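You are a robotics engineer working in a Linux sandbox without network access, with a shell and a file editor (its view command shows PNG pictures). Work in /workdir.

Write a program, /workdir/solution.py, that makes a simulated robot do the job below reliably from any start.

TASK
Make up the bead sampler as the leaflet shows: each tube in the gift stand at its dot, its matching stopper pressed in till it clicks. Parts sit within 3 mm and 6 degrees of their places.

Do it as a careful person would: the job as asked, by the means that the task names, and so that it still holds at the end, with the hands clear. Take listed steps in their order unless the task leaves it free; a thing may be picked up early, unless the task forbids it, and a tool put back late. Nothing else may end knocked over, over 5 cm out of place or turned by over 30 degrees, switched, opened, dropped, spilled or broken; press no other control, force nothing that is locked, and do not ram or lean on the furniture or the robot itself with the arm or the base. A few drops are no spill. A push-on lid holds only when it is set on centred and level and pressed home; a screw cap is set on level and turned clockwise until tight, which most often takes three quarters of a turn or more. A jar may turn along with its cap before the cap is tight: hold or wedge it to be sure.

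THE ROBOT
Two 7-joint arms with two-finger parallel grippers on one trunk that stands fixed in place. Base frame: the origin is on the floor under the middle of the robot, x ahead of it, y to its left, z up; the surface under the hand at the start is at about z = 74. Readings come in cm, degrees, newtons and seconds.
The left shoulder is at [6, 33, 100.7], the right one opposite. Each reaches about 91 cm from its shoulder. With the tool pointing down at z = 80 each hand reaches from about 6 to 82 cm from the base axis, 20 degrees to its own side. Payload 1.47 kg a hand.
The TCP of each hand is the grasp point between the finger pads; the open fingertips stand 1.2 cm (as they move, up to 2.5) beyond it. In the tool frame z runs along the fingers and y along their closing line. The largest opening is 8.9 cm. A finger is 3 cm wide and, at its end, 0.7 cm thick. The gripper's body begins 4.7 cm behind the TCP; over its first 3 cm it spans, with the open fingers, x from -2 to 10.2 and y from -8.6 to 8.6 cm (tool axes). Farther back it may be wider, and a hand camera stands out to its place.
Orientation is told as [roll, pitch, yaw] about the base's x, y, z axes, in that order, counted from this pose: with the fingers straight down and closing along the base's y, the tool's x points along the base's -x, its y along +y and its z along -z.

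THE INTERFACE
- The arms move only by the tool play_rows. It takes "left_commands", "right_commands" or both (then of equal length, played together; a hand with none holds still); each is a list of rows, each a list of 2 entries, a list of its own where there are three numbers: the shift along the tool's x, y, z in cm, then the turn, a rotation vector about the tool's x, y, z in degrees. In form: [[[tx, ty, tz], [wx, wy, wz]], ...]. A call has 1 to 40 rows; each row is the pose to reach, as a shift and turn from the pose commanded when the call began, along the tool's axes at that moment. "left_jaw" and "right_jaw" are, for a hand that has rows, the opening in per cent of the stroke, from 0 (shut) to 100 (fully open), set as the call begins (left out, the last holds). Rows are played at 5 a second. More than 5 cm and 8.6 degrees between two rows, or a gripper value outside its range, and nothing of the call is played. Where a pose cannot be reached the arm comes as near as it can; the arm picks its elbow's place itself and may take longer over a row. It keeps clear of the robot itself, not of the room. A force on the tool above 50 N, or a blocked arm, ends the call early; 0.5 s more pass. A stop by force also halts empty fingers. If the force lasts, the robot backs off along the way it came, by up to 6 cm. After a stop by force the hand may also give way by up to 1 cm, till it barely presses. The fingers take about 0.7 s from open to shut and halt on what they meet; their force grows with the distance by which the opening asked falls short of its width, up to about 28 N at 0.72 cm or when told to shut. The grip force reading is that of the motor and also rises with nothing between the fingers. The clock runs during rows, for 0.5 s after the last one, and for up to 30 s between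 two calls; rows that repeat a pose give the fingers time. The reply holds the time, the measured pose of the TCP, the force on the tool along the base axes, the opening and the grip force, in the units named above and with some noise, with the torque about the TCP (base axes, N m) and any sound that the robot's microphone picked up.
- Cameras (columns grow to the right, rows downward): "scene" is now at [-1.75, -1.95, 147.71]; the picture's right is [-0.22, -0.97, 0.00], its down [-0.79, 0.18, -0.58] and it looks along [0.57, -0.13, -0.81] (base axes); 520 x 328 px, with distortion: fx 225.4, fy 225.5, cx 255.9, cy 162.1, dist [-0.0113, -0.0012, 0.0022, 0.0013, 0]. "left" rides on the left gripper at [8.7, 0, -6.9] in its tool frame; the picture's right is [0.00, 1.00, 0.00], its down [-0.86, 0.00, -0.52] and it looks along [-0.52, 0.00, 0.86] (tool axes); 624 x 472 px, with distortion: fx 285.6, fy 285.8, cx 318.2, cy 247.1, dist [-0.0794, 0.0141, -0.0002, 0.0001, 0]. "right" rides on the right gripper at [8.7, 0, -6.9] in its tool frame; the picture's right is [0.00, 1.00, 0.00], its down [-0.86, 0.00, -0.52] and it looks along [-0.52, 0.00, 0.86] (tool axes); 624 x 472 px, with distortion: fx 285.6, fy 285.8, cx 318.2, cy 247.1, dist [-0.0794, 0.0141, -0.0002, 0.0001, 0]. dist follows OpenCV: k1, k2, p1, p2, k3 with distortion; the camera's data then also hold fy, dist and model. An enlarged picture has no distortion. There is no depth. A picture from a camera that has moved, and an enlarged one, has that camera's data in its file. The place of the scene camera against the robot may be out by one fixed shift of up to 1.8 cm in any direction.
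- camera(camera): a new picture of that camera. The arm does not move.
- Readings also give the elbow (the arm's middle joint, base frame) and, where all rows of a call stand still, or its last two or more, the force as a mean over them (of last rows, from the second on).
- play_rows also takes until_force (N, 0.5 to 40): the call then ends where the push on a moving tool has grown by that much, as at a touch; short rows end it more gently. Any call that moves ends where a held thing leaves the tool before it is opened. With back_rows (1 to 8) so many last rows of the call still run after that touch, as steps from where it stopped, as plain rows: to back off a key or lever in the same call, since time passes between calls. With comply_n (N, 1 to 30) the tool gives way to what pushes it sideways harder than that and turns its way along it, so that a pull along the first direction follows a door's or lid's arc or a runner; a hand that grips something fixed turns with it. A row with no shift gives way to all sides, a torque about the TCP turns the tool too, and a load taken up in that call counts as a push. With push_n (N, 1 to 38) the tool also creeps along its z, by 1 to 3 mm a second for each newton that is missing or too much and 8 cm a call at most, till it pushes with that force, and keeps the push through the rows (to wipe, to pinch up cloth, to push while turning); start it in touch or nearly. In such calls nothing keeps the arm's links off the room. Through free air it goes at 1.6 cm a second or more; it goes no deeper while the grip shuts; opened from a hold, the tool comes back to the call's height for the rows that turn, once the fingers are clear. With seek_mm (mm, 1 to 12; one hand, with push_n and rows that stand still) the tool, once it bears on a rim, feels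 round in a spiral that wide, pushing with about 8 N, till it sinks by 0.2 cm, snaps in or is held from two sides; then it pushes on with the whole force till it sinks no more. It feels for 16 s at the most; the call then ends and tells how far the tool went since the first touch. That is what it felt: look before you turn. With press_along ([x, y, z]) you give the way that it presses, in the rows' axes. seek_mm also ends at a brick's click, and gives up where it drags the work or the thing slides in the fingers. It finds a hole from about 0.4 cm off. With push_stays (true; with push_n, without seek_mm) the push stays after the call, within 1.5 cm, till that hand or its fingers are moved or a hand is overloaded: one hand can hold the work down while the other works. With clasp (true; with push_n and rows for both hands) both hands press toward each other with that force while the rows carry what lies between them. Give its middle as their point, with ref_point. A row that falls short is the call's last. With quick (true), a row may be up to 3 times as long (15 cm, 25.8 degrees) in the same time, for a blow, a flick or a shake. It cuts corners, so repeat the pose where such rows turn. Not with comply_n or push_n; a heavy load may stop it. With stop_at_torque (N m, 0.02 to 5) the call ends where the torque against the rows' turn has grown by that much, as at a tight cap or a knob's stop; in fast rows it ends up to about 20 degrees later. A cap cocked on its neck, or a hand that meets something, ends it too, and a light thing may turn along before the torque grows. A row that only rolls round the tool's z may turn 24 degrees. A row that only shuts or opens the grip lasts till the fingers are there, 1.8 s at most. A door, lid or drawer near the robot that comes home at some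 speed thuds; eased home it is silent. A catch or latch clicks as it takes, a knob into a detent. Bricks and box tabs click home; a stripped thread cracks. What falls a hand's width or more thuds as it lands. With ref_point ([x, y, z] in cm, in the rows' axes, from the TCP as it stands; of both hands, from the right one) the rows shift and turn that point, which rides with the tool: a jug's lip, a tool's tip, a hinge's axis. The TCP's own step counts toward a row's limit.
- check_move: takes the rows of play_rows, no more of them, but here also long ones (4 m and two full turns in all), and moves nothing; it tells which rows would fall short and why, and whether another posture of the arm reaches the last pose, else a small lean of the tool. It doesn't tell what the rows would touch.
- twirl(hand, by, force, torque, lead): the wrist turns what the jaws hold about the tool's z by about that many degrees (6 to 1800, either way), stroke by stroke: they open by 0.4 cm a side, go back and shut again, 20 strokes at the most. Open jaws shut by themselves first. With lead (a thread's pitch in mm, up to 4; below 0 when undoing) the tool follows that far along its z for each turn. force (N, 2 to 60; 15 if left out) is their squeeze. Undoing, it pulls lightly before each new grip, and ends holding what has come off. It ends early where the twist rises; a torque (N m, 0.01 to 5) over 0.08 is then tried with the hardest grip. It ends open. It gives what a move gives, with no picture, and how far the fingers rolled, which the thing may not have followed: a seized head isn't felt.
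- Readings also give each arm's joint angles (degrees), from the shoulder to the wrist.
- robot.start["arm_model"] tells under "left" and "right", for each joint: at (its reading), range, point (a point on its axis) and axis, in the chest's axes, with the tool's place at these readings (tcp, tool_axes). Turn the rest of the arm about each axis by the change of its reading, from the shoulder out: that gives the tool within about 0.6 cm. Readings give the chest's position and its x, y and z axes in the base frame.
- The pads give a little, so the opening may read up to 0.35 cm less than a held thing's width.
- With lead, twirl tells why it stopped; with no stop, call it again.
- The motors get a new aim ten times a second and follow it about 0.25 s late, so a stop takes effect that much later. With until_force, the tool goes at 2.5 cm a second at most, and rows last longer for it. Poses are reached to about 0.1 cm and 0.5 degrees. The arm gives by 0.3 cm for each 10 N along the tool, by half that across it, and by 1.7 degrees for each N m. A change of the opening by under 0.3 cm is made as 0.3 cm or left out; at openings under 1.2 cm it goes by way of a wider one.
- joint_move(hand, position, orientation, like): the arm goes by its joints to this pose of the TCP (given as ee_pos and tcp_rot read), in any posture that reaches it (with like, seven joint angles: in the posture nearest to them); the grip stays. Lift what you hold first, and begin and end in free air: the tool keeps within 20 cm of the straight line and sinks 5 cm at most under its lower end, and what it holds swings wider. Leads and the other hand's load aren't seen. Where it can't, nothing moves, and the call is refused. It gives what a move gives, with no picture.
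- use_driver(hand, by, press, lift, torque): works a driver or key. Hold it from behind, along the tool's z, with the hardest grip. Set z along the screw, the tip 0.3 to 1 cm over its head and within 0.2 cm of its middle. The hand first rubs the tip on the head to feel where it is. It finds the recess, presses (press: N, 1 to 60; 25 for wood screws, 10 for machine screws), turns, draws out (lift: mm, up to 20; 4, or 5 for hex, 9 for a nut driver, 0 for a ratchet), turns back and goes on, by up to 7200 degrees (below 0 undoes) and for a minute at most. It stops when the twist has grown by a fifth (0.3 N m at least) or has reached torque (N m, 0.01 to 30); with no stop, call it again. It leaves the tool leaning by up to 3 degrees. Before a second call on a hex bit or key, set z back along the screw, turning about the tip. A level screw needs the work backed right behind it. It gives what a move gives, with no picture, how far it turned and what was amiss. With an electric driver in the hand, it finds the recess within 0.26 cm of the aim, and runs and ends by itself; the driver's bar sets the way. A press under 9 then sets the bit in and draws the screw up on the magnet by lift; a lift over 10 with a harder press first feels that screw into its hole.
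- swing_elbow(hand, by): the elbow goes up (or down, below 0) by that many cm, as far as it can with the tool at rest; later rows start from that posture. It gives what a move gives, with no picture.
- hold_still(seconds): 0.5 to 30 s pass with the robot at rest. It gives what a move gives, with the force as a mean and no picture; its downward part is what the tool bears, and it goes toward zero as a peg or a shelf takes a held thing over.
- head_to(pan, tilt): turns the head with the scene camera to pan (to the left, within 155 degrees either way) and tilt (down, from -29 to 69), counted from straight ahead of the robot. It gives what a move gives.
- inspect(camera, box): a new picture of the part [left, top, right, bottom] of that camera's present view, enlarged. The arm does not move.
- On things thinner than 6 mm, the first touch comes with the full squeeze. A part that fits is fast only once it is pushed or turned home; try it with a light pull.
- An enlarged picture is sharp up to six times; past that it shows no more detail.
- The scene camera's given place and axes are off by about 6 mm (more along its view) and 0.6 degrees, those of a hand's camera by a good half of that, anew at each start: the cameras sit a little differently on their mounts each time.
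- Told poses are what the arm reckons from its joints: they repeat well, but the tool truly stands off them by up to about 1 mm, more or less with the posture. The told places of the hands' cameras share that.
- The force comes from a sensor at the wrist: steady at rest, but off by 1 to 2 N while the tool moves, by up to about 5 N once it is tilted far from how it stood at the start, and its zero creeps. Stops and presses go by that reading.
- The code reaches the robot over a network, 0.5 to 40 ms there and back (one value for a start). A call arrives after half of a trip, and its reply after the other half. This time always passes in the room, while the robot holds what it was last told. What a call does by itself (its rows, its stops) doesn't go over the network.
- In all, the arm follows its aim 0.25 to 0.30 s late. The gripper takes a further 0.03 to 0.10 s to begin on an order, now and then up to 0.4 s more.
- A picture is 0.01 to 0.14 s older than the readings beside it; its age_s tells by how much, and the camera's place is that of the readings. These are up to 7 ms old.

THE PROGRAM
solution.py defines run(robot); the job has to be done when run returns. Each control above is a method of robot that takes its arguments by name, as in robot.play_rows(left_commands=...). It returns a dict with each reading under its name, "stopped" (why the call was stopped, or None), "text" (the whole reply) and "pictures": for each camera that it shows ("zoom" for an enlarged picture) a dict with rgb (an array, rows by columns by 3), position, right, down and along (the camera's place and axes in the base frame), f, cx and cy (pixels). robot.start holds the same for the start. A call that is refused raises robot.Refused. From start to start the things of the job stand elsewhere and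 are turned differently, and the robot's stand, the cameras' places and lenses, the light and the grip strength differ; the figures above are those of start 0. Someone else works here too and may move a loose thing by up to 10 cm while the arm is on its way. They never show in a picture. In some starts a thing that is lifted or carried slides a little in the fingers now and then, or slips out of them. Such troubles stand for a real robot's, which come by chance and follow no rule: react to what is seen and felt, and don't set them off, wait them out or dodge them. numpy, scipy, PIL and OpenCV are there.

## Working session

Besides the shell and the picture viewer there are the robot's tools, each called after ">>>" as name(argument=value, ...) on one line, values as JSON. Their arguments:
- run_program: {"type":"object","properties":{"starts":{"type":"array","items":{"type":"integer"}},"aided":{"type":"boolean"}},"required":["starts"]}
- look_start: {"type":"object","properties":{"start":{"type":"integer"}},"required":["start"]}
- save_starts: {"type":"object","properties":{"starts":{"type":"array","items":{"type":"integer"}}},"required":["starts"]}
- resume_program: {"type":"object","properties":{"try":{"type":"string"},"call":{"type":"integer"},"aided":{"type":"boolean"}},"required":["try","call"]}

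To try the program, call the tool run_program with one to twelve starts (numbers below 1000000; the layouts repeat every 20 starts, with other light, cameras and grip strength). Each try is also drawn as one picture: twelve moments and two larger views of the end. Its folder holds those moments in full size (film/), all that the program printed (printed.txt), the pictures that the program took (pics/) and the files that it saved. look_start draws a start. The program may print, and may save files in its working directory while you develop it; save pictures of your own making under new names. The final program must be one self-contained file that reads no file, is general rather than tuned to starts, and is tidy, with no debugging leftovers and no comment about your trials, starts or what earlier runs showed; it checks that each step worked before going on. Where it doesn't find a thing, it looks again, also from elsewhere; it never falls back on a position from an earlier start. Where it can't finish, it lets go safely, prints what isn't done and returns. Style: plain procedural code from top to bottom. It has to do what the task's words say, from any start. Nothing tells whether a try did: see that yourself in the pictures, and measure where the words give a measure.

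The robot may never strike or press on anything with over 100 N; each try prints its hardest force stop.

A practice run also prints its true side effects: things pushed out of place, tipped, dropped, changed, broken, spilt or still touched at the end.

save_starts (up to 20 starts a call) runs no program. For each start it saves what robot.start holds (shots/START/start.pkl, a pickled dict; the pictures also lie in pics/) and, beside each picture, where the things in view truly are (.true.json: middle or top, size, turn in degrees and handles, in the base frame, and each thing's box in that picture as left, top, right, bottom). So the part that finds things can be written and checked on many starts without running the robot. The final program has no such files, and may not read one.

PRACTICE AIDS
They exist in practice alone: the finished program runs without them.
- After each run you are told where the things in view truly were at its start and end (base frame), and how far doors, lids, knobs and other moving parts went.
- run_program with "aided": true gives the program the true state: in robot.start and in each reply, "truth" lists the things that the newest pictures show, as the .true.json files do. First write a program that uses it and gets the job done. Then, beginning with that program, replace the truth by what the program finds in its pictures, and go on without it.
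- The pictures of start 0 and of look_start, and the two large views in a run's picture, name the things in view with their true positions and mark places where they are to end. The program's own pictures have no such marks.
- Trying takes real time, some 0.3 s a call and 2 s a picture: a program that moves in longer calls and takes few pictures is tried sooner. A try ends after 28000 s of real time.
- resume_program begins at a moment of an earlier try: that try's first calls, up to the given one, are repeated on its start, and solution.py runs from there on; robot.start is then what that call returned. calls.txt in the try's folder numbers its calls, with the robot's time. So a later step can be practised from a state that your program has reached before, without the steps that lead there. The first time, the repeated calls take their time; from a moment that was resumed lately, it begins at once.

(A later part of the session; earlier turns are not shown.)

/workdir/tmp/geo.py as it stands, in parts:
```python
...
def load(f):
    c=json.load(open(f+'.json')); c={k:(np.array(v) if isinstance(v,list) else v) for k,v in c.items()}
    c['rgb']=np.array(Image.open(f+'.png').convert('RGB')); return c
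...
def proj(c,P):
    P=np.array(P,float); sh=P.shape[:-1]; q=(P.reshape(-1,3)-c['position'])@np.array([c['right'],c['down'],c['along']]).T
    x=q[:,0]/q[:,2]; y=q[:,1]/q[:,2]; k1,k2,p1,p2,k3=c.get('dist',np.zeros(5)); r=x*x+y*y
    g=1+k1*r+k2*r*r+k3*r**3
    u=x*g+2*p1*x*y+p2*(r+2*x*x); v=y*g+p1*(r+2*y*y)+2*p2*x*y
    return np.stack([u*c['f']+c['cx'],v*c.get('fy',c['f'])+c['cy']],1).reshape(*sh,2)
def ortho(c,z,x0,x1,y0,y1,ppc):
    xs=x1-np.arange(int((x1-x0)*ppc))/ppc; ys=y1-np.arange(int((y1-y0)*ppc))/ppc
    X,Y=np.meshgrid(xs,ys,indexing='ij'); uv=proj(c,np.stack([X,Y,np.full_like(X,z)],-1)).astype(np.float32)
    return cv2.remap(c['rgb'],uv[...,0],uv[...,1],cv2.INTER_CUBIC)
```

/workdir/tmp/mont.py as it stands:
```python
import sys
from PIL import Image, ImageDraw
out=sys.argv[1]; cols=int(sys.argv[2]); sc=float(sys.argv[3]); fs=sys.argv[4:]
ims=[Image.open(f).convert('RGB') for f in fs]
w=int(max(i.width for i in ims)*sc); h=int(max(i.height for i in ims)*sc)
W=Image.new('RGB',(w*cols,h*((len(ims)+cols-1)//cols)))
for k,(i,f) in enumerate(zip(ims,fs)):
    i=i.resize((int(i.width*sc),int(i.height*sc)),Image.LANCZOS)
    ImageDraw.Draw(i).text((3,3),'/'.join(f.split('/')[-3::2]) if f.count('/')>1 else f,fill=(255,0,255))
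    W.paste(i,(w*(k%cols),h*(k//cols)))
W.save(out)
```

```bash
cd /workdir; d=$(ls -d runs/* | tail -1); head -32 $d/printed.txt | cut -c1-400; ls $d/pics/ | grep png | tr '\n' ' '
```

```text
 2.1 [42.01, 32.05, 104.0] [0.0, 0.1, 90.0] q [1.5, -23.1, 0.0, 127.5, 0.1, 75.6, -88.5] el [-0.7, 33.2, 129.7] 
 4.3 [41.99, -15.0, 99.93] [-0.1, -0.1, -90.1] q [27.0, -13.9, -0.3, 126.1, -0.2, 67.9, -63.2] el [4.29, -33.9, 130.38] 
 7.2 [42.03, 32.04, 104.0] [0.1, 0.0, -160.0] q [-0.2, -23.1, 1.4, 127.5, 0.7, 75.6, 20.9] el [-0.71, 32.8, 129.7] 
 8.9 [41.98, 28.0, 101.01] [0.3, -58.9, -90.4] q [-24.6, -9.6, 0.4, 133.1, 51.4, 90.5, 49.2] el [6.31, 33.12, 130.5] 
 12.1 [42.02, -2.01, 100.07] [0.3, 0.2, 0.0] q [37.4, -0.1, 3.1, 111.5, 0.4, 68.6, -139.6] el [9.9, -29.59, 130.0] 
 19.3 [41.97, -1.98, 100.04] [0.2, -0.4, -89.7] q [36.4, 0.0, 4.6, 111.4, -0.4, 68.7, -49.2] el [10.0, -29.59, 130.03] 
 33.6 [61.52, 21.45, 82.51] [-0.1, 0.1, 89.9] F [-0.1, 0.1, 0.2] T [-0.01, 0.0, 0.0] gap 4.0 0.1 stop  []
grip 35.5 [61.51, 21.45, 82.63] [-0.2, -0.1, 89.9] F [1.0, -0.6, 2.6] T [-0.01, -0.05, -0.01] gap 2.19 28.2 stop  []
lift 36.9 [61.49, 21.53, 91.46] [0.0, -0.2, 89.9] F [0.1, 0.1, -0.4] T [-0.02, 0.01, -0.01] gap 2.19 27.8 stop  []
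{'centre': [61.5, 21.6, 88.1], 'tilt': 0, 'foot_top_z': [84.3, 91.8]}
{'centre': [57.9, 6.6, 83.2], 'tilt': 0, 'foot_top_z': [79.4, 87.0]}
ins 44.4 [57.97, 6.5, 83.18] [0.0, 0.4, 90.2] F [-0.1, 0.1, 0.4] T [0.01, 0.01, 0.0] gap 2.19 27.7 stop stopped in row 21 (left hand): the force on the tool changed by as muc []
{'centre': [58.0, 6.6, 79.8], 'tilt': 1, 'foot_top_z': [76.0, 83.5]}
{'centre': [58.0, 6.6, 79.8], 'tilt': 1, 'foot_top_z': [76.0, 83.5]}

open 47.1 [57.97, 6.49, 83.18] [0.0, 0.4, 90.2] F [0.0, 0.2, 0.1] T [-0.02, 0.01, 0.0] gap 4.0 0.1 stop  []
{'centre': [57.9, 6.5, 79.7], 'tilt': 0, 'foot_top_z': [76.0, 83.5]}
{'name': 'red bead tube', 'centre': [57.9, 6.5, 79.7], 'size': [2.2, 2.2, 7.5], 'yaw': -90.0, 'tilt': 0, 'foot_top_z': [76.0, 83.5]}
 53.9 [51.03, -27.32, 78.64] [0.0, 0.0, -59.7] F [0.0, 0.1, -0.2] T [-0.01, 0.0, 0.01] gap 4.0 0.0 stop  []
grip 55.9 [51.03, -27.32, 78.64] [0.0, 0.0, -59.7] F [-0.2, 0.0, -0.2] T [0.01, -0.03, 0.0] gap 2.4 28.0 stop  []
[{'name': 'red bead tube', 'centre': [57.9, 6.5, 79.7], 'size': [2.2, 2.2, 7.5], 'yaw': -90.0, 'tilt': 0, 'foot_top_z': [76.0, 83.5]}, {'name': 'red stopper', 'centre': [57.9, 6.5, 84.7], 'size': [2.4, 2.4, 2.1], 'yaw': -77.0, 'tilt': 1, 'foot_top_z': [83.6, 85.8]}]
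touch 64.2 [57.98, 6.49, 86.14] [-0.2, -0.2, -90.2] F [-0.1, -0.1, 0.8] T [0.0, -0.01, 0.0] gap 2.4 28.0 stop stopped in row 13 (right hand): the force on the tool changed by as mu []
[{'name': 'red bead tube', 'centre': [58.0, 6.5, 79.7], 'size': [2.2, 2.2, 7.5], 'yaw': -90.0, 'tilt': 0, 'foot_top_z': [76.0, 83.5]}, {'name': 'red stopper', 'centre': [58.0, 6.5, 83.8], 'size': [2.4, 2.4, 2.1], 'yaw': -77.0, 'tilt': 1, 'foot_top_z': [82.7, 84.8]}]
push5 66.3 [57.95, 6.54, 86.12] [0.0, -0.1, -90.2] F [-0.2, -0.5, 4.9] T [-0.01, -0.02, 0.0] gap 2.4 28.1 stop  []
push10 68.5 [58.05, 6.59, 86.11] [0.1, 0.1, -90.2] F [-1.1, -0.7, 9.8] T [-0.04, 0.03, 0.0] gap 2.4 28.0 stop  []
push15 70.6 [58.07, 6.64, 86.08] [0.2, 0.4, -90.2] F [-2.9, -2.7, 16.1] T [-0.09, 0.1, 0.01] gap 2.4 28.7 stop  []
push20 72.8 [58.12, 6.69, 85.96] [0.2, 0.5, -90.2] F [-4.0, -3.0, 20.1] T [-0.07, 0.22, 0.01] gap 2.4 28.1 stop  ['heard: snap']
push25 74.9 [58.18, 6.76, 85.95] [0.4, 0.8, -90.2] F [-4.5, -3.5, 24.5] T [-0.06, 0.23, 0.01] gap 2.4 28.2 stop  []
push30 77.0 [58.2, 6.89, 85.27] [0.3, 0.9, -90.1] F [-5.1, -3.1, 25.7] T [-0.07, 0.3, 0.01] gap 2.4 28.1 stop  []
time: 77.0
left_ee_pos: [41.87, 34.91, 99.98]
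left_tcp_rot: [-0.1, -0.1, 90.2]
000_left.png 000_right.png 000_scene.png 009_zoom.png 011_zoom.png 013_zoom.png 017_zoom.png 019_zoom.png 021_zoom.png 022_left.png 029_left.png 032_left.png 034_left.png 038_left.png 039_zoom.png 042_left.png 046_left.png 050_right.png 053_right.png 056_zoom.png 059_zoom.png 062_zoom.png 071_zoom.png 074_zoom.png 
```

```bash
cd /workdir/runs/007_start1/pics; python3 ../../../tmp/mont.py ../../../tmp/a.png 3 0.9 009_zoom.png 011_zoom.png 019_zoom.png 034_left.png 038_left.png 039_zoom.png 056_zoom.png 059_zoom.png 074_zoom.png
```

```text
(no output)
```

View /workdir/tmp/a.png

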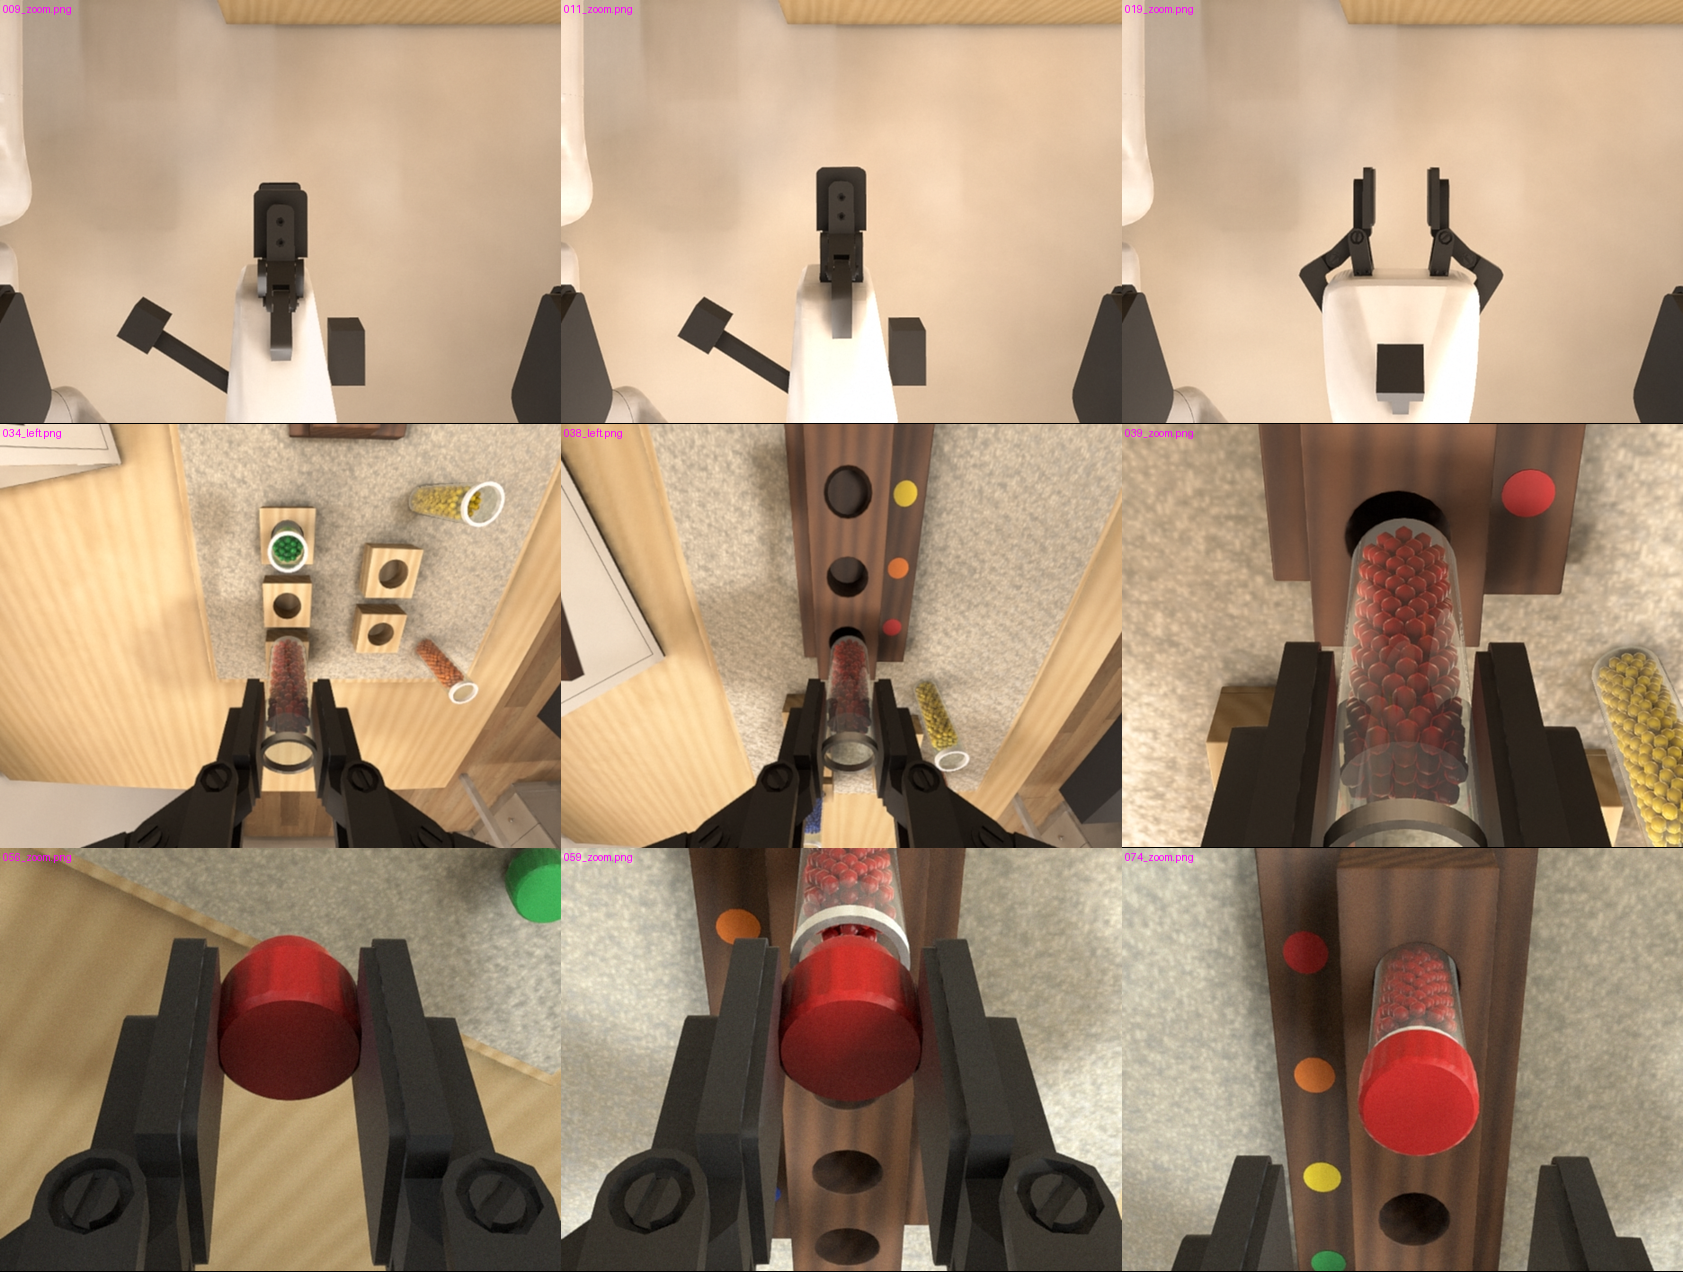

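```bash
cd /workdir/tmp; python3 -c "
from geo import *
from PIL import ImageDraw
ims=[]
for f,mode in (('011',0),('019',1),('017',1),('021',1)):
    c=load('../runs/007_start1/pics/%s_zoom'%f)
    a=np.arange(-11,11,1/24); z=np.arange(-12,4,1/24)
    A,Z=np.meshgrid(a,z)
    P=np.stack([42-A,np.full_like(A,-2),100-Z],-1)
    uv=proj(c,P).astype(np.float32); im=Image.fromarray(cv2.remap(c['rgb'],uv[...,0],uv[...,1],cv2.INTER_CUBIC))
    im=im.point(lambda v:255*(v/255)**0.7)
    d=ImageDraw.Draw(im)
    for k in range(-10,11,2): d.line([((k+11)*24,0),((k+11)*24,400)],fill=(0,160,255)); d.text(((k+11)*24+2,2),str(k),fill=(255,0,0))
    for k in range(-12,4,2): d.line([(0,(k+12)*24),(600,(k+12)*24)],fill=(0,160,255)); d.text((2,(k+12)*24+2),str(k),fill=(255,0,0))
    ims.append(np.array(im))
Image.fromarray(np.vstack([np.hstack(ims[:2]),np.hstack(ims[2:])])).save('a.png')
# stand
c=load('../runs/004_start19/pics/018_right')
ims=[]
for z in (78.8,76.4):
    im=Image.fromarray(ortho(c,z,52,63,-15,11,40)); d=ImageDraw.Draw(im)
    for k in range(52,63): d.line([(0,(63-k)*40),(20,(63-k)*40)],fill=(0,160,255)); d.text((22,(63-k)*40-5),str(k),fill=(255,0,0))
    ims.append(np.array(im))
Image.fromarray(np.vstack(ims)).save('b.png')
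"
```

```text
(no output)
```

View /workdir/tmp/a.png

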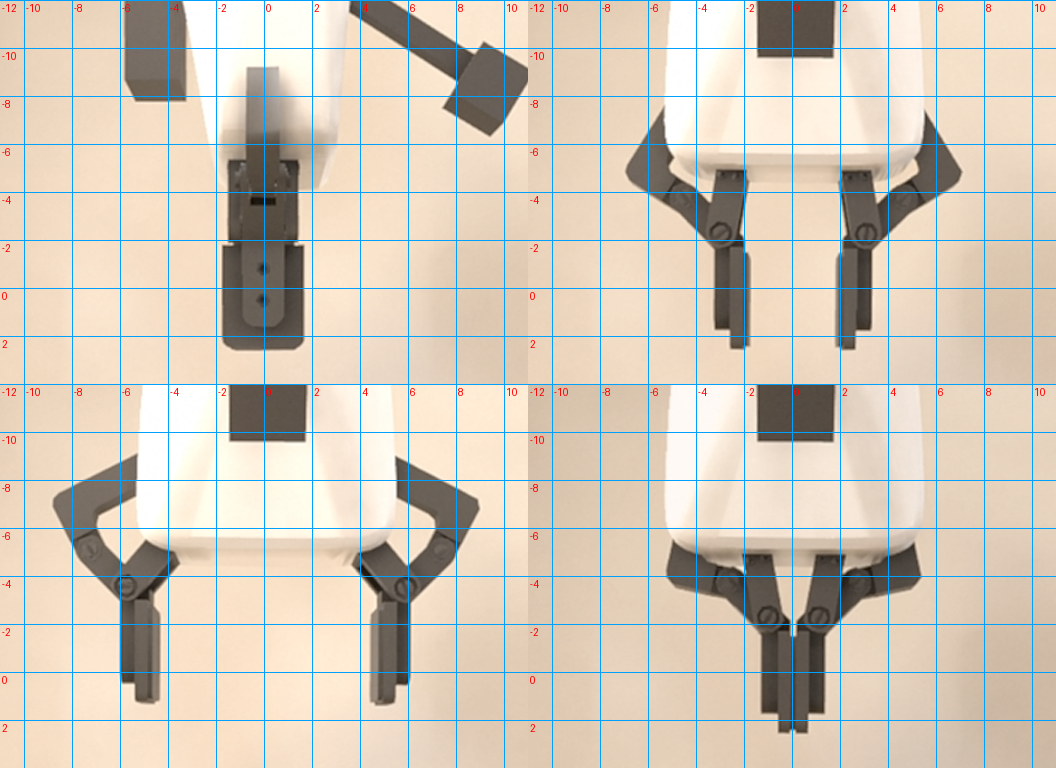

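```bash
cd /workdir; df -h . | tail -1; mkdir -p src; cat > src/a_head.py <<'E'
"""Bead sampler: five tubes into the gift stand at their dots, then a stopper into each.

Lengths are in cm and angles in degrees. A tool pose is (position, heading, lean): the
closing line is always level, and a positive lean lifts the hand's camera. A part is a
dict with its kind, colour, centre and axis (from its foot to its top).
"""
import cv2
import numpy as np
from scipy.optimize import least_squares
from scipy.spatial.transform import Rotation

COLOURS = ("red", "orange", "yellow", "green", "blue")
SIDE = {"left": 1, "right": -1}
UP = np.array([0.0, 0.0, 1.0])

# The table, and the board with its tube holders.
TABLE_Z = 74.0
BOARD_Z = TABLE_Z + 1.2
BOARD_HALF = (15.0, 34.0)
HOLDERS = ((6.5, 18.0), (6.5, 23.5), (6.5, 29.0), (-2.0, 20.75), (-2.0, 26.25))
HOLDER_Z = BOARD_Z + 2.4

# The stand, in its own frame: x from the dots to the holes, y along the row.
STAND_Z = BOARD_Z + 3.6
HOLE_FLOOR_Z = BOARD_Z + 0.8
ROW = 4.2 * np.arange(2.0, -3.0, -1.0)
HOLE_X, HOLE_RADIUS = 0.4, 1.18
DOT_X, DOT_Z, DOT_RADIUS = -2.7, BOARD_Z + 1.2, 0.7

# The parts, along their axes from their centres.
HALF = {"tube": 3.75, "stopper": 1.05}
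WIDTH = {"tube": 2.2, "stopper": 2.4}
GRIP_AT = {"tube": 2.4, "stopper": 0.45}
MOUTH_Z = HOLE_FLOOR_Z + 2 * HALF["tube"]
SEAT_Z = {"tube": HOLE_FLOOR_Z + HALF["tube"], "stopper": MOUTH_Z + 0.15}

STROKE = 8.9
CLEAR_Z = MOUTH_Z + 3.5
PARK = {"left": (30.0, 42.0, 104.0), "right": (28.0, -35.0, 104.0)}

state = {}


class Trouble(Exception):
    """A step did not work out; the caller looks again and retries."""
E
cat > src/b_move.py <<'E'


# ---------------------------------------------------------------- moving

def turn(axis, degrees):
    return Rotation.from_euler(axis, degrees, degrees=True).as_matrix()


def unit(vector):
    return vector / np.linalg.norm(vector)


def tool_axes(heading, lean):
    return turn("z", heading) @ np.diag([-1.0, 1.0, -1.0]) @ turn("y", lean)


def call(name, **arguments):
    """Runs one control and keeps its readings."""
    try:
        reply = getattr(state["robot"], name)(**arguments)
    except state["robot"].Refused as refusal:
        raise Trouble(f"{name} was refused: {refusal}")
    if "left_ee_pos" in reply:
        state["reading"] = reply
    return reply


def read(hand, name):
    return np.array(state["reading"][f"{hand}_{name}"], float)


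def tool_frame(hand):
    return read(hand, "ee_pos"), turn("xyz", read(hand, "tcp_rot")) @ tool_axes(0, 0)


def tool_pose(hand):
    """The measured pose, with the heading counted as the wrist is really wound."""
    position, axes = tool_frame(hand)
    heading = np.degrees(np.arctan2(-axes[0, 1], axes[1, 1]))
    wound = bearing(hand, position) + SIDE[hand] * (read(hand, "joint angles")[6] + 180)
    heading += 360 * round((wound - heading) / 360)
    return position, heading, np.degrees(np.arctan2(axes[2, 0], -axes[2, 2]))


def shoulder(hand):
    return np.array(state["robot"].start["arm_model"][hand]["point"][0]) + state["reading"]["chest position"]


def bearing(hand, position):
    away = position - shoulder(hand)
    return np.degrees(np.arctan2(away[1], away[0]))


def raised(pose, height):
    return pose[0] + height * UP, pose[1], pose[2]


def between(start, end, step, turn_step):
    """Evenly spaced poses after start, up to end."""
    swing = np.hypot(end[1] - start[1], end[2] - start[2])
    count = int(max(np.linalg.norm(end[0] - start[0]) / step, swing / turn_step)) + 1
    return [tuple(a + (b - a) * k / count for a, b in zip(start, end)) for k in range(1, count + 1)]


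def as_rows(hand, poses):
    position, axes = tool_frame(hand)
    return [[(axes.T @ (pose[0] - position)).tolist(),
             Rotation.from_matrix(axes.T @ tool_axes(*pose[1:])).as_rotvec(degrees=True).tolist()]
            for pose in poses]


def play(hand, rows, gap=None, **options):
    if gap is not None:
        options[f"{hand}_jaw"] = min(100.0, 100.0 * gap / STROKE)
    return call("play_rows", **{f"{hand}_commands": rows}, **options)


def move(hand, *goals, gap=None, step=3.5):
    """Moves through free air by way of the goals and checks that the hand got there."""
    poses = []
    for start, end in zip((tool_pose(hand),) + goals, goals):
        poses += between(start, end, step, 7.5)
    for first in range(0, len(poses), 22):
        chunk = poses[first:first + 22]
        reply = play(hand, as_rows(hand, chunk + chunk[-1:]), gap)
        if reply["stopped"]:
            raise Trouble(f"the {hand} hand was {reply['stopped']}")
    position, heading, lean = tool_pose(hand)
    goal = goals[-1]
    if np.linalg.norm(position - goal[0]) > 1.0 or np.hypot(heading - goal[1], lean - goal[2]) > 4:
        raise Trouble(f"the {hand} hand fell short of its pose")


def lower(hand, goal, force, step=0.25):
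    """Moves gently to the goal; tells whether a touch ended the move."""
    poses = between(tool_pose(hand), goal, step, 2.0)
    for first in range(0, len(poses), 39):
        chunk = poses[first:first + 39]
        if play(hand, as_rows(hand, chunk + chunk[-1:]), until_force=force)["stopped"]:
            return True
    return False


def set_fingers(hand, gap):
    play(hand, [[[0, 0, 0], [0, 0, 0]]] * 4, gap)
    return float(read(hand, "finger_gap"))


def route(start, end, hang=0.0):
    """The way from one pose to another, high over all parts; hang is a load's reach below the TCP."""
    height = CLEAR_Z + max(hang, 3.0)
    ends = [raised(pose, max(0.0, height - pose[0][2])) for pose in (start, end)]
    if hang == 0 and abs(end[1] - start[1]) > 40 and max(abs(start[2]), abs(end[2])) > 32:
        middle = (ends[0][0] + ends[1][0]) / 2, (start[1] + end[1]) / 2, 0.0
        return [ends[0], middle, ends[1], end]
    return ends + [end]


def can_follow(hand, goals):
    """Asks the robot whether the arm gets through these poses from where it is."""
    poses = []
    for start, end in zip([tool_pose(hand)] + goals, goals):
        poses += between(start, end, 60.0, 50.0)
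    try:
        return "would fall short" not in call("check_move", **{f"{hand}_commands": as_rows(hand, poses)})["text"]
    except Trouble:
        return False


def park(hand):
    """Takes the hand out of the way, with its elbow high and away from the wall."""
    pose = tool_pose(hand)
    if pose[0][2] < CLEAR_Z + 3:
        move(hand, raised(pose, CLEAR_Z + 3.5 - pose[0][2]))
    position, heading = np.array(PARK[hand]), SIDE[hand] * 90.0
    if state["busy"] == hand:
        move(hand, *route(tool_pose(hand), (position, heading, 0.0)))
        state["busy"] = None
    towards = -SIDE[hand] * bearing(hand, position)
    reply = call("joint_move", hand=hand, position=position.tolist(), orientation=[0.0, 0.0, heading],
                 like=[towards, -40.0, 0.0, 145.0, 0.0, 75.0, towards - 90.0])
    if reply["stopped"]:
        raise Trouble(f"the {hand} hand was {reply['stopped']}")


def take_turn(hand):
    """Only one hand is over the board at a time."""
    if state["busy"] not in (None, hand):
        park(state["busy"])
    state["busy"] = hand


def travel(hand, goal, gap=None, hang=0.0):
    take_turn(hand)
    move(hand, *route(tool_pose(hand), goal, hang), gap=gap)
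E
cat > src/d_plan.py <<'E'


# ---------------------------------------------------------------- planning

def box_points(xs, ys, zs, pitch):
    sides = [np.linspace(a, b, int(abs(b - a) / pitch) + 2) for a, b in (xs, ys, zs)]
    return np.stack(np.meshgrid(*sides), -1).reshape(-1, 3)


def hand_points(gap):
    """Points on the fingers, and on the rest of the hand and wrist, in the tool frame."""
    inner = gap / 2
    pad = np.vstack([box_points((-1.5, 1.5), (inner, inner + 0.7), (-1.5, 2.5), 0.75),
                     box_points((-0.8, 0.8), (inner + 1.35, inner + 1.35), (-1.5, 1.6), 0.8)])
    rest = [box_points((-1.3, 1.3), (inner + out, inner + out), (back, back), 0.9)
            for out, back in ((0.7, -1.6), (1.7, -1.8), (2.8, -2.8), (4.0, -3.5), (5.2, -4.2))]
    rest += [box_points((-2.1, 2.1), (0, 5.3), (-4.7, -4.7), 1.1),
             box_points((-3.0, 3.0), (0, 5.3), (-12, -8), 2.0),
             box_points((-5.7, -5.7), (0, 1.5), (-12.5, -8.4), 1.5),
             box_points((7.3, 9.5), (0, 1.5), (-7.4, -6.2), 1.2),
             box_points((11.0, 11.0), (0, 1.5), (-10, -8.2), 1.5),
             box_points((-5.0, 5.0), (0, 5.0), (-30, -17), 5.0)]
    return [np.vstack([half, half * (1, -1, 1)]) for half in (pad, np.vstack(rest))]


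def prisms(without):
    """All that stands on the table, as rows of x, y, yaw, half length, half width, rounding, top."""
    board, stand = state["board"], state["stand"]
    rows = [(*(board + holder), 0, 2.0, 2.0, 0, HOLDER_Z) for holder in HOLDERS]
    rows.append((*stand, 3.9, 11.5, 0, DOT_Z))
    rows.append((*on_stand(stand, (HOLE_X, 0, 0))[:2], stand[2], 2.0, 11.5, 0, STAND_Z))
    for key, part in state["parts"].items():
        if key != without:
            half, radius, axis = HALF[part["kind"]], WIDTH[part["kind"]] / 2, part["axis"]
            level = np.hypot(axis[0], axis[1])
            rows.append((*part["centre"][:2], np.degrees(np.arctan2(axis[1], axis[0])), half * level, 0, radius,
                         part["centre"][2] + half * abs(axis[2]) + radius * level))
    return np.array(rows)


def prism_distance(points, rows):
    offset = points[:, None, :2] - rows[:, :2]
    cos, sin = np.cos(np.radians(rows[:, 2])), np.sin(np.radians(rows[:, 2]))
    along = abs(offset[..., 0] * cos + offset[..., 1] * sin) - rows[:, 3]
    across = abs(offset[..., 1] * cos - offset[..., 0] * sin) - rows[:, 4]
    beside = np.hypot(along.clip(0), across.clip(0)) + np.maximum(along, across).clip(None, 0) - rows[:, 5]
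    above = points[:, None, 2] - rows[:, 6]
    return (np.hypot(beside.clip(0), above.clip(0)) + np.maximum(beside, above).clip(None, 0)).min()


def clearance(pose, points, rows):
    """How far the hand stays from all things; the fingertips may come close to table and board."""
    axes = tool_axes(*pose[1:])
    fingers, rest = (pose[0] + cloud @ axes.T for cloud in points)
    every = np.vstack([fingers, rest])
    board = np.array([(*state["board"], 0, *BOARD_HALF, 0, BOARD_Z), (0, 0, 0, 500, 500, 0, TABLE_Z)])
    leaflet = state["board"][0] + BOARD_HALF[0] + 1.0 + 0.36 * (every[:, 2] - TABLE_Z) - every[:, 0]
    wall = every[:, 1] - (state["board"][1] - 56.0)
    return min(prism_distance(every, rows), 6 * prism_distance(fingers, board),
               prism_distance(rest, board) - 0.3, leaflet.min(), wall.min())


def strain(hand, pose):
    """0 for an easy pose, more towards the end of the reach or of the wrist's turn; None if beyond."""
    axes, base = tool_axes(*pose[1:]), shoulder(hand)
    wrist = pose[0] - 24.7 * axes[:, 2]
    elbow = (base + wrist) / 2 + UP * np.sqrt(max(4.0, 32.5 ** 2 - (np.linalg.norm(wrist - base) - 7.6) ** 2 / 4))
    inward = axes.T @ (elbow - wrist)
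    stretch = np.linalg.norm(wrist + 7.6 * axes[:, :2] @ unit(inward[:2]) - base)
    twist = abs(np.degrees(np.arctan2(inward[1], -inward[0])))
    bend = np.degrees(np.arccos(-unit(inward)[2]))
    wound = abs(SIDE[hand] * (pose[1] - bearing(hand, pose[0])) - 180)
    if not 18 < stretch < 63.3 or twist > 160 or wound > 170 or not 15 < bend < 125:
        return None
    return max(0.0, stretch - 59) / 4 + max(0.0, twist - 130) / 30


def pose_cost(hand, pose, points, rows):
    """What speaks against working at this pose; None if it will not do."""
    strains = [strain(hand, pose), strain(hand, raised(pose, max(0.0, CLEAR_Z + 6 - pose[0][2])))]
    room = -1 if None in strains else clearance(pose, points, rows)
    return None if room < 0.25 else max(strains) + 4 * max(0.0, 1.1 - room)


def headings(hand, step=15):
    return SIDE[hand] * np.arange(-30.0, 331.0, step)


def held_as(pose, centre, axis):
    """A part's place in the hand: its centre's x and z, and its axis's angle from the tool's -z to its x."""
    axes = tool_axes(*pose[1:])
    inside, along = axes.T @ (centre - pose[0]), axes.T @ axis
    return np.array([inside[0], inside[2], np.degrees(np.arctan2(along[0], -along[2]))])


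def pose_for(hold, centre, heading, tip=0.0):
    """The tool pose that puts a held part's centre there, its axis tipped that far from upright."""
    lean = hold[2] - tip
    return centre - tool_axes(heading, lean) @ (hold[0], 0.0, hold[1]), heading, lean


def open_gap(kind):
    return WIDTH[kind] + 1.3


def grasps(hand, part, lean):
    """The clear grasps of a part at one lean, as (cost, pose), the best first."""
    kind, axis = part["kind"], part["axis"]
    options = headings(hand)
    if abs(axis[2]) < 0.995:
        options = np.degrees(np.arctan2(axis[1], axis[0])) + np.arange(-540.0, 541.0, 180.0)
    points, rows = hand_points(open_gap(kind)), prisms((kind, part["colour"]))
    target = part["centre"] + GRIP_AT[kind] * axis
    found = []
    for heading in options:
        for shallow, depth in enumerate(np.arange(1.2 if kind == "tube" else 1.8, 2.25, 0.2)):
            across = -np.sign(lean) * min(0.6, abs(lean) / 50) * (depth > 1.9)
            pose = target - tool_axes(heading, lean) @ (across, 0.0, depth), heading, lean
            cost = pose_cost(hand, pose, points, rows)
            if cost is not None:
                found.append((cost + 0.2 * shallow, pose))
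    return sorted(found, key=lambda option: option[0])


def placings(hand, part, hold, centre, tip=0.0):
    """The clear poses that put a held part at the centre, as (cost, pose), the best first."""
    points, rows = hand_points(WIDTH[part["kind"]] + 0.9), prisms((part["kind"], part["colour"]))
    if part["kind"] == "stopper":
        rows = rows[np.linalg.norm(rows[:, :2] - centre[:2], axis=1) > 0.39]
    found = []
    for heading in headings(hand):
        pose = pose_for(hold, centre, heading, tip)
        cost = pose_cost(hand, pose, points, rows)
        if cost is not None:
            found.append((cost + abs(SIDE[hand] * heading - 90) / 300, pose))
    return sorted(found, key=lambda option: option[0])


def seat_of(part):
    """Where the part's centre has to end."""
    return on_stand(state["stand"], (HOLE_X, ROW[state["order"].index(part["colour"])], SEAT_Z[part["kind"]]))


def hang_of(part):
    return 7.5 if part["kind"] == "tube" else 4.0


def first_that_works(plans, part):
    """The cheapest (cost, hand, grasp, placing) whose whole way the robot can follow."""
    for _, hand, grasp, placing in sorted(plans, key=lambda plan: plan[0])[:25]:
        take_turn(hand)
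        if can_follow(hand, route(tool_pose(hand), grasp) + route(grasp, placing, hang_of(part))):
            return hand, grasp, placing
    return None


def plan_to_seat(part):
    """A hand, a grasp and a placing that bring the part straight to its seat, or None."""
    plans = []
    usual = "left" if part["centre"][1] > state["stand"][1] else "right"
    for lean in sorted(np.arange(-35.0, 66.0, 5.0), key=abs):
        for hand in SIDE:
            extra = abs(lean) / 12 + (hand != usual)
            if plans and extra > min(plan[0] for plan in plans) + 1.5:
                continue
            for grasp_cost, grasp in grasps(hand, part, lean)[:3]:
                hold = held_as(grasp, part["centre"], part["axis"])
                if -36 < hold[2] < 66:
                    for cost, placing in placings(hand, part, hold, seat_of(part))[:2]:
                        plans.append((extra + grasp_cost + cost + abs(hold[2]) / 12
                                      + abs(placing[1] - grasp[1]) / 300, hand, grasp, placing))
    return first_that_works(plans, part)


def on_stand(stand, points):
    return np.asarray(points, float) @ turn("z", stand[2]).T + (stand[0], stand[1], 0.0)
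E
cat > src/aided.py <<'E'


import pickle, time
LOG=[]
def truth(reply):
    for t in reply.get('truth',[]): state['truth'][t['name']]=t
def snap(hand, tag, at=None, size=8.0):
    if at is None: r=call('camera',camera=hand)
    else:
        p,A=tool_frame(hand); q=A.T@(at-p)-(8.7,0,-6.9)
        d=q@(-0.518,0,0.856); u=318+286*q[1]/d; v=247+286*(q@(-0.856,0,-0.518))/d; h=max(40,286*size/2/d)
        u=np.clip(u,h*1.32,624-h*1.32); v=np.clip(v,h,472-h)
        r=call('inspect',camera=hand,box=[int(u-h*1.32),int(v-h),int(u+h*1.32),int(v+h)])
    truth(r)
    LOG.append(dict(tag=tag,hand=hand,frame=tool_frame(hand),gap=float(read(hand,'finger_gap')),truth={t['name']:t for t in r['truth']},known=dict(state['truth'])))
    pickle.dump(LOG,open('log.pkl','wb'))
def tname(kind,colour): return colour+(' bead tube' if kind=='tube' else ' stopper')
def sync():
    T=state['truth']
    s=T['walnut gift stand']; state['stand']=np.array([*s['centre'][:2],s['yaw']+90])
    state['board']=np.array(T['cream project board']['centre'][:2]); state['order']=list(COLOURS)
    for k in HALF:
        for c in COLOURS:
            t=T.get(tname(k,c))
            if t:
                ax=turn('z',t['yaw'])@turn('x',t['tilt'] if t['tilt']>20 else 0)@UP
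                state['parts'][k,c]=dict(kind=k,colour=c,centre=np.array(t['centre']),axis=ax)
def inhand(hand,k,c,tag):
    t=state['truth'][tname(k,c)]; p,A=tool_frame(hand)
    print('   ',tag,'in hand',np.round(A.T@(np.array(t['centre'])-p),2),'tilt',t['tilt'],'lean %.1f'%tool_pose(hand)[2],'gap',read(hand,'finger_gap'),read(hand,'finger_force'))
def look_pose(hand,target,offset,height,heading=None):
    for lean in (0,10,20,30,40):
        for hd in sorted(headings(hand),key=lambda h:abs(h-(SIDE[hand]*60 if heading is None else heading))):
            pose=(np.array([*target[:2],height])+turn('z',hd)@offset,hd,lean)
            s=strain(hand,pose)
            if s is not None and s<0.9 and clearance(pose,hand_points(8.9),prisms(None))>1.5: return pose
def run(robot):
    state.update(robot=robot,reading=robot.start,busy=None,truth={},parts={})
    truth(robot.start)
    for h in SIDE: park(h)
    print([ (read(h,'joint angles'),read(h,'elbow')) for h in SIDE])
    r=call('camera',camera='scene'); truth(r); LOG.append(dict(tag='scene',truth={t['name']:t for t in r['truth']}))
    travel('left',(np.array([44.,14,104]),30,0)); snap('left','first')
    sync()
    for h in ('left','right'):
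        s=SIDE[h]
        for dx,dy,hd in ((-8,24,25),(-2,20,80),(-4,32,130)):
            p=np.array([state['board'][0]+dx,state['board'][1]+s*dy,101])
            travel(h,(p,s*hd,0)); snap(h,'survey')
        c=np.array([*state['stand'][:2],94.]); 
        while strain(h,(c,s*90,0)) is None or strain(h,(c,s*90,0))>0.5: c[:2]+=unit(shoulder(h)[:2]-c[:2])
        for hd in (170,90,10):
            travel(h,(c,s*hd,0)); snap(h,'cal')
    sync()
    for k in ('tube','stopper'):
      for c in reversed(COLOURS) if k=='tube' else COLOURS:
       for attempt in range(2):
        try:
            part=state['parts'][k,c]
            h='left' if k=='tube' else 'right'
            for off in ((-2,6,0),(-2,-6,0)):
                travel(h,look_pose(h,part['centre'],np.array(off,float),91),gap=8.9); snap(h,f'look {k} {c}',part['centre'],11 if k=='tube' else 8)
            sync(); 
            if np.linalg.norm(state['parts'][k,c]['centre']-part['centre'])>0.3: print('MOVED at look',k,c,part['centre'],state['parts'][k,c]['centre'])
            part=state['parts'][k,c]
            t0=time.process_time(); plan=plan_to_seat(part)
            if plan is None: print(k,c,'no plan',part); break
            h,grasp,placing=plan
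            print(k,c,'t',state['reading']['time'],h,np.round(grasp[0],1),np.round(grasp[1:]),np.round(placing[1:]),'plan %.1fs'%(time.process_time()-t0))
            travel(h,raised(grasp,6),gap=open_gap(k)+1); snap(h,f'hover {k} {c}',part['centre'],11 if k=='tube' else 7); sync()
            if np.linalg.norm(state['parts'][k,c]['centre']-part['centre'])>0.3: print('MOVED at hover',k,c,part['centre'],state['parts'][k,c]['centre']); continue
            set_fingers(h,open_gap(k))
            if lower(h,grasp,3.0,0.5): print('touch on descent',read(h,'ee_pos'),grasp[0])
            g=set_fingers(h,0)
            hold=held_as(tool_pose(h),part['centre'],part['axis'])
            snap(h,f'grip {k} {c}',part['centre'],10 if k=='tube' else 6); inhand(h,k,c,'grip')
            if g<1.5: print('missed'); set_fingers(h,4); sync(); continue
            goal=pose_for(hold,seat_of(part),placing[1])
            up=4.5 if k=='tube' else 4.0
            travel(h,raised(goal,up+3),hang=hang_of(part))
            snap(h,f'over {k} {c}'); inhand(h,k,c,'over'); sync()
            if read(h,'finger_gap')<1.5: print('LOST',state['truth'][tname(k,c)]); set_fingers(h,8); snap(h,'lost'); sync(); continue
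            move(h,raised(goal,up))
            p,A=tool_frame(h); snap(h,f'held {k} {c}',p+A@(hold[0],0,hold[1]-(k=='stopper')*-1.0),10 if k=='tube' else 7); inhand(h,k,c,'held'); sync()
            hold2=held_as(tool_pose(h),state['parts'][k,c]['centre'],UP); hold2[2]=hold[2]
            seat=seat_of(part)
            if k=='stopper': seat[:2]=state['parts']['tube',c]['centre'][:2]
            goal=pose_for(hold2,seat,placing[1])
            move(h,raised(goal,3.3 if k=='tube' else 1.4))
            lower(h,raised(goal,-0.4),3.0,0.25); print('    down',np.round(read(h,'ee_pos')-goal[0],2),read(h,'wrist_force'))
            if read(h,'ee_pos')[2]-goal[0][2]>0.5:
                p,A=tool_frame(h); r=play(h,[[[0,0,0],[0,0,0]]]*4,push_n=6,seek_mm=5,press_along=(A.T@-UP).tolist()); print('    seek',r['stopped'],np.round(read(h,'ee_pos')-goal[0],2),r['text'][-200:])
            if k=='stopper':
                p,A=tool_frame(h); opts=dict(comply_n=1) if c in('red','yellow','blue') else {}
                r=play(h,[[[0,0,0],[0,0,0]]]*8,push_n=23,press_along=(A.T@-UP).tolist(),**opts); print('    press',opts,np.round(read(h,'ee_pos')-goal[0],2),read(h,'wrist_force'),'snap' in r['text'])
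            set_fingers(h,WIDTH[k]+0.9)
            move(h,raised(tool_pose(h),6)); snap(h,f'placed {k} {c}'); sync()
            print('    end',np.round(state['parts'][k,c]['centre']-seat_of(part),2),state['truth'][tname(k,c)]['tilt'],state['stand'])
            break
        except Trouble as e: print('TROUBLE',k,c,e)
    for h in SIDE: park(h)
E
cat src/a_head.py src/b_move.py src/d_plan.py src/aided.py > solution.py; python3 -c "import solution"
```

```text
/dev/vda        252G  1.5G   80G   2% /
```

>>> run_program(starts=[7], aided=true)

```text
start 7: the program crashed; ended at 258 s after 162 calls; force stops 0; side effects: none; picture: runs/008_start7/film.png
truly, at the start (base frame, cm): red bead tube middle [71.5, 11.5, 79.2], turned -90.0 degrees; orange bead tube middle [58.2, 18.8, 78.9], turned 6.0 degrees; yellow bead tube middle [60.1, 5.1, 78.9], turned -71.0 degrees; green bead tube middle [74.7, 7.7, 78.9], turned 166.0 degrees; blue bead tube middle [69.8, 23.3, 77.7], turned 110.0 degrees; red stopper middle [56.4, -37.3, 76.2], turned 35.0 degrees; orange stopper middle [73.4, -30.0, 76.2], turned -94.0 degrees; yellow stopper middle [66.5, -32.3, 76.2], turned 84.0 degrees; green stopper middle [74.5, -43.9, 76.2], turned 116.0 degrees; blue stopper middle [58.8, -27.0, 76.2], turned -170.0 degrees
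truly, at the end (base frame, cm): red bead tube middle [67.8, -3.6, 79.7], turned -135.0 degrees; orange bead tube middle [67.7, -7.9, 79.7], turned 21.0 degrees; yellow bead tube middle [67.8, -11.9, 79.7], turned -54.0 degrees; green bead tube middle [67.7, -16.2, 79.7], turned 151.0 degrees; blue bead tube middle [67.7, -20.5, 79.7], turned 125.0 degrees; red stopper middle [67.8, -3.6, 83.7], turned 35.0 degrees; orange stopper middle [73.4, -30.0, 76.2], turned -94.0 degrees; yellow stopper middle [66.5, -32.3, 76.2], turned 84.0 degrees; green stopper middle [74.5, -43.9, 76.2], turned 116.0 degrees; blue stopper middle [58.8, -27.0, 76.2], turned -170.0 degrees; walnut gift stand middle [67.3, -12.0, 77.0], turned -90.0 degrees; cream project board middle [65.0, -12.0, 75.8], turned -90.0 degrees; leaflet middle [94.2, -3.7, 87.3], turned -90.0 degrees
07] [0.1 1.4 1.1]
    end [-0.    0.   -0.05] 0 [ 67.4 -12.    0. ]
tube yellow t 132.7 right [60.   5.  82.5] [-120.    5.] [-105.    5.] plan 4.1s
    grip in hand [-0.13  0.05  3.48] tilt 1 lean 5.1 gap 2.2 27.7
    over in hand [-0.24  0.02  3.91] tilt 1 lean 4.9 gap 2.2 27.8
    held in hand [-0.26  0.06  3.93] tilt 1 lean 5.0 gap 2.2 28.1
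    down [ 0.06 -0.01  0.05] [-0.3  0.   0.5]
    end [ 0.1   0.1  -0.05] 0 [ 67.4 -12.    0. ]
tube orange t 166.3 left [58.2 19.2 82.4] [90. 20.] [105.  20.] plan 4.8s
    grip in hand [-0.88 -0.07  3.35] tilt 1 lean 20.4 gap 2.2 27.8
    over in hand [-0.8   0.04  3.38] tilt 1 lean 20.1 gap 2.2 27.7
    held in hand [-0.82  0.09  3.33] tilt 1 lean 20.4 gap 2.2 27.7
    down [-0.04 -0.   -0.01] [-0.1  0.8  0.8]
    end [ 0.   -0.1  -0.05] 0 [ 67.3 -12.    0. ]
tube red t 199.3 left [71.3 11.6 82.8] [150.  10.] [105.  10.] plan 2.8s
    grip in hand [-0.45  0.04  3.5 ] tilt 1 lean 9.9 gap 2.2 27.6
    over in hand [-0.5   0.03  3.57] tilt 0 lean 9.9 gap 2.2 27.4
    held in hand [-0.48 -0.04  3.45] tilt 1 lean 10.1 gap 2.2 27.7
    down [-0.04 -0.01  0.08] [0.3 0.1 0.8]
    end [ 0.   -0.   -0.05] 0 [ 67.3 -12.    0. ]
stopper red t 234.2 right [ 56.4 -37.3  78.4] [-90.   0.] [-90.   0.] plan 1.6s
    grip in hand [0.05 0.02 2.19] tilt 0 lean -0.3 gap 2.42 28.3
    over in hand [0.07 0.05 2.26] tilt 0 lean 0.0 gap 2.42 28.2
    held in hand [0.04 0.06 2.22] tilt 0 lean -0.1 gap 2.42 27.6
    down [0.03 0.   0.16] [-0.3  0.1  0.2]
    press {'comply_n': 1} [ 0.1   0.11 -0.03] [-2.1 -1.3 22.4] True
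TROUBLE stopper red the right hand fell short of its pose
Traceback (most recent call last):
  File "solution.py", line 438, in run
    travel(h,look_pose(h,part['centre'],np.array(off,float),91),gap=8.9); snap(h,f'look {k} {c}',part['centre'],11 if k=='tube' else 8)
    ~~~~~~^^^^^^^^^^^^^^^^^^^^^^^^^^^^^^^^^^^^^^^^^^^^^^^^^^^^^^^^^^^^^^
  File "solution.py", line 200, in travel
    move(hand, *route(tool_pose(hand), goal, hang), gap=gap)
                ~~~~~^^^^^^^^^^^^^^^^^^^^^^^^^^^^^
  File "solution.py", line 157, in route
    ends = [raised(pose, max(0.0, height - pose[0][2])) for pose in (start, end)]
                                           ~~~~^^^
TypeError: 'NoneType' object is not subscriptable
```

```bash
cd /workdir; d=runs/008_start7; head -14 $d/printed.txt | cut -c1-300; tail -5 $d/calls.txt; ls $d
```

```text
[(array([ -18. ,  -44.8,   -1.8,  141.8,   -1.1,   82.9, -109.4]), array([-10.1 ,  27.89, 125.2 ])), (array([ -3.3, -52.6,  -1.2, 145.5,  -1. ,  87.2, -94. ]), array([-14.09, -31.91, 122.71]))]
tube blue t 57.8 left [69.5 23.8 81.1] [120.  30.] [135.  30.] plan 3.1s
    grip in hand [-1.19 -0.01  3.21] tilt 0 lean 30.2 gap 2.17 28.2
    over in hand [-1.17  0.16  3.16] tilt 0 lean 30.4 gap 2.17 27.8
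    held in hand [-1.19  0.16  3.19] tilt 0 lean 30.1 gap 2.17 28.0
    down [-0.    0.   -0.01] [0.3 2.1 1.2]
    end [-0.   -0.1  -0.05] 0 [ 67.4 -12.    0. ]
tube green t 93.3 left [74.4  8.2 82.3] [120.  30.] [105.  30.] plan 2.8s
    grip in hand [-1.15  0.02  3.29] tilt 0 lean 30.0 gap 2.2 28.1
    over in hand [-1.17  0.08  3.17] tilt 0 lean 30.2 gap 2.2 27.9
    held in hand [-1.09  0.06  3.18] tilt 0 lean 30.0 gap 2.2 28.3
    down [ 0.07 -0.08  0.07] [0.1 1.4 1.1]
    end [-0.    0.   -0.05] 0 [ 67.4 -12.    0. ]
tube yellow t 132.7 right [60.   5.  82.5] [-120.    5.] [-105.    5.] plan 4.1s
158 250.8 s play_rows
159 252.8 s play_rows
160 254.9 s play_rows
161 257.3 s play_rows
162 258.4 s play_rows
calls.txt
film
film.png
log.pkl
pics
printed.txt
solution.py
```

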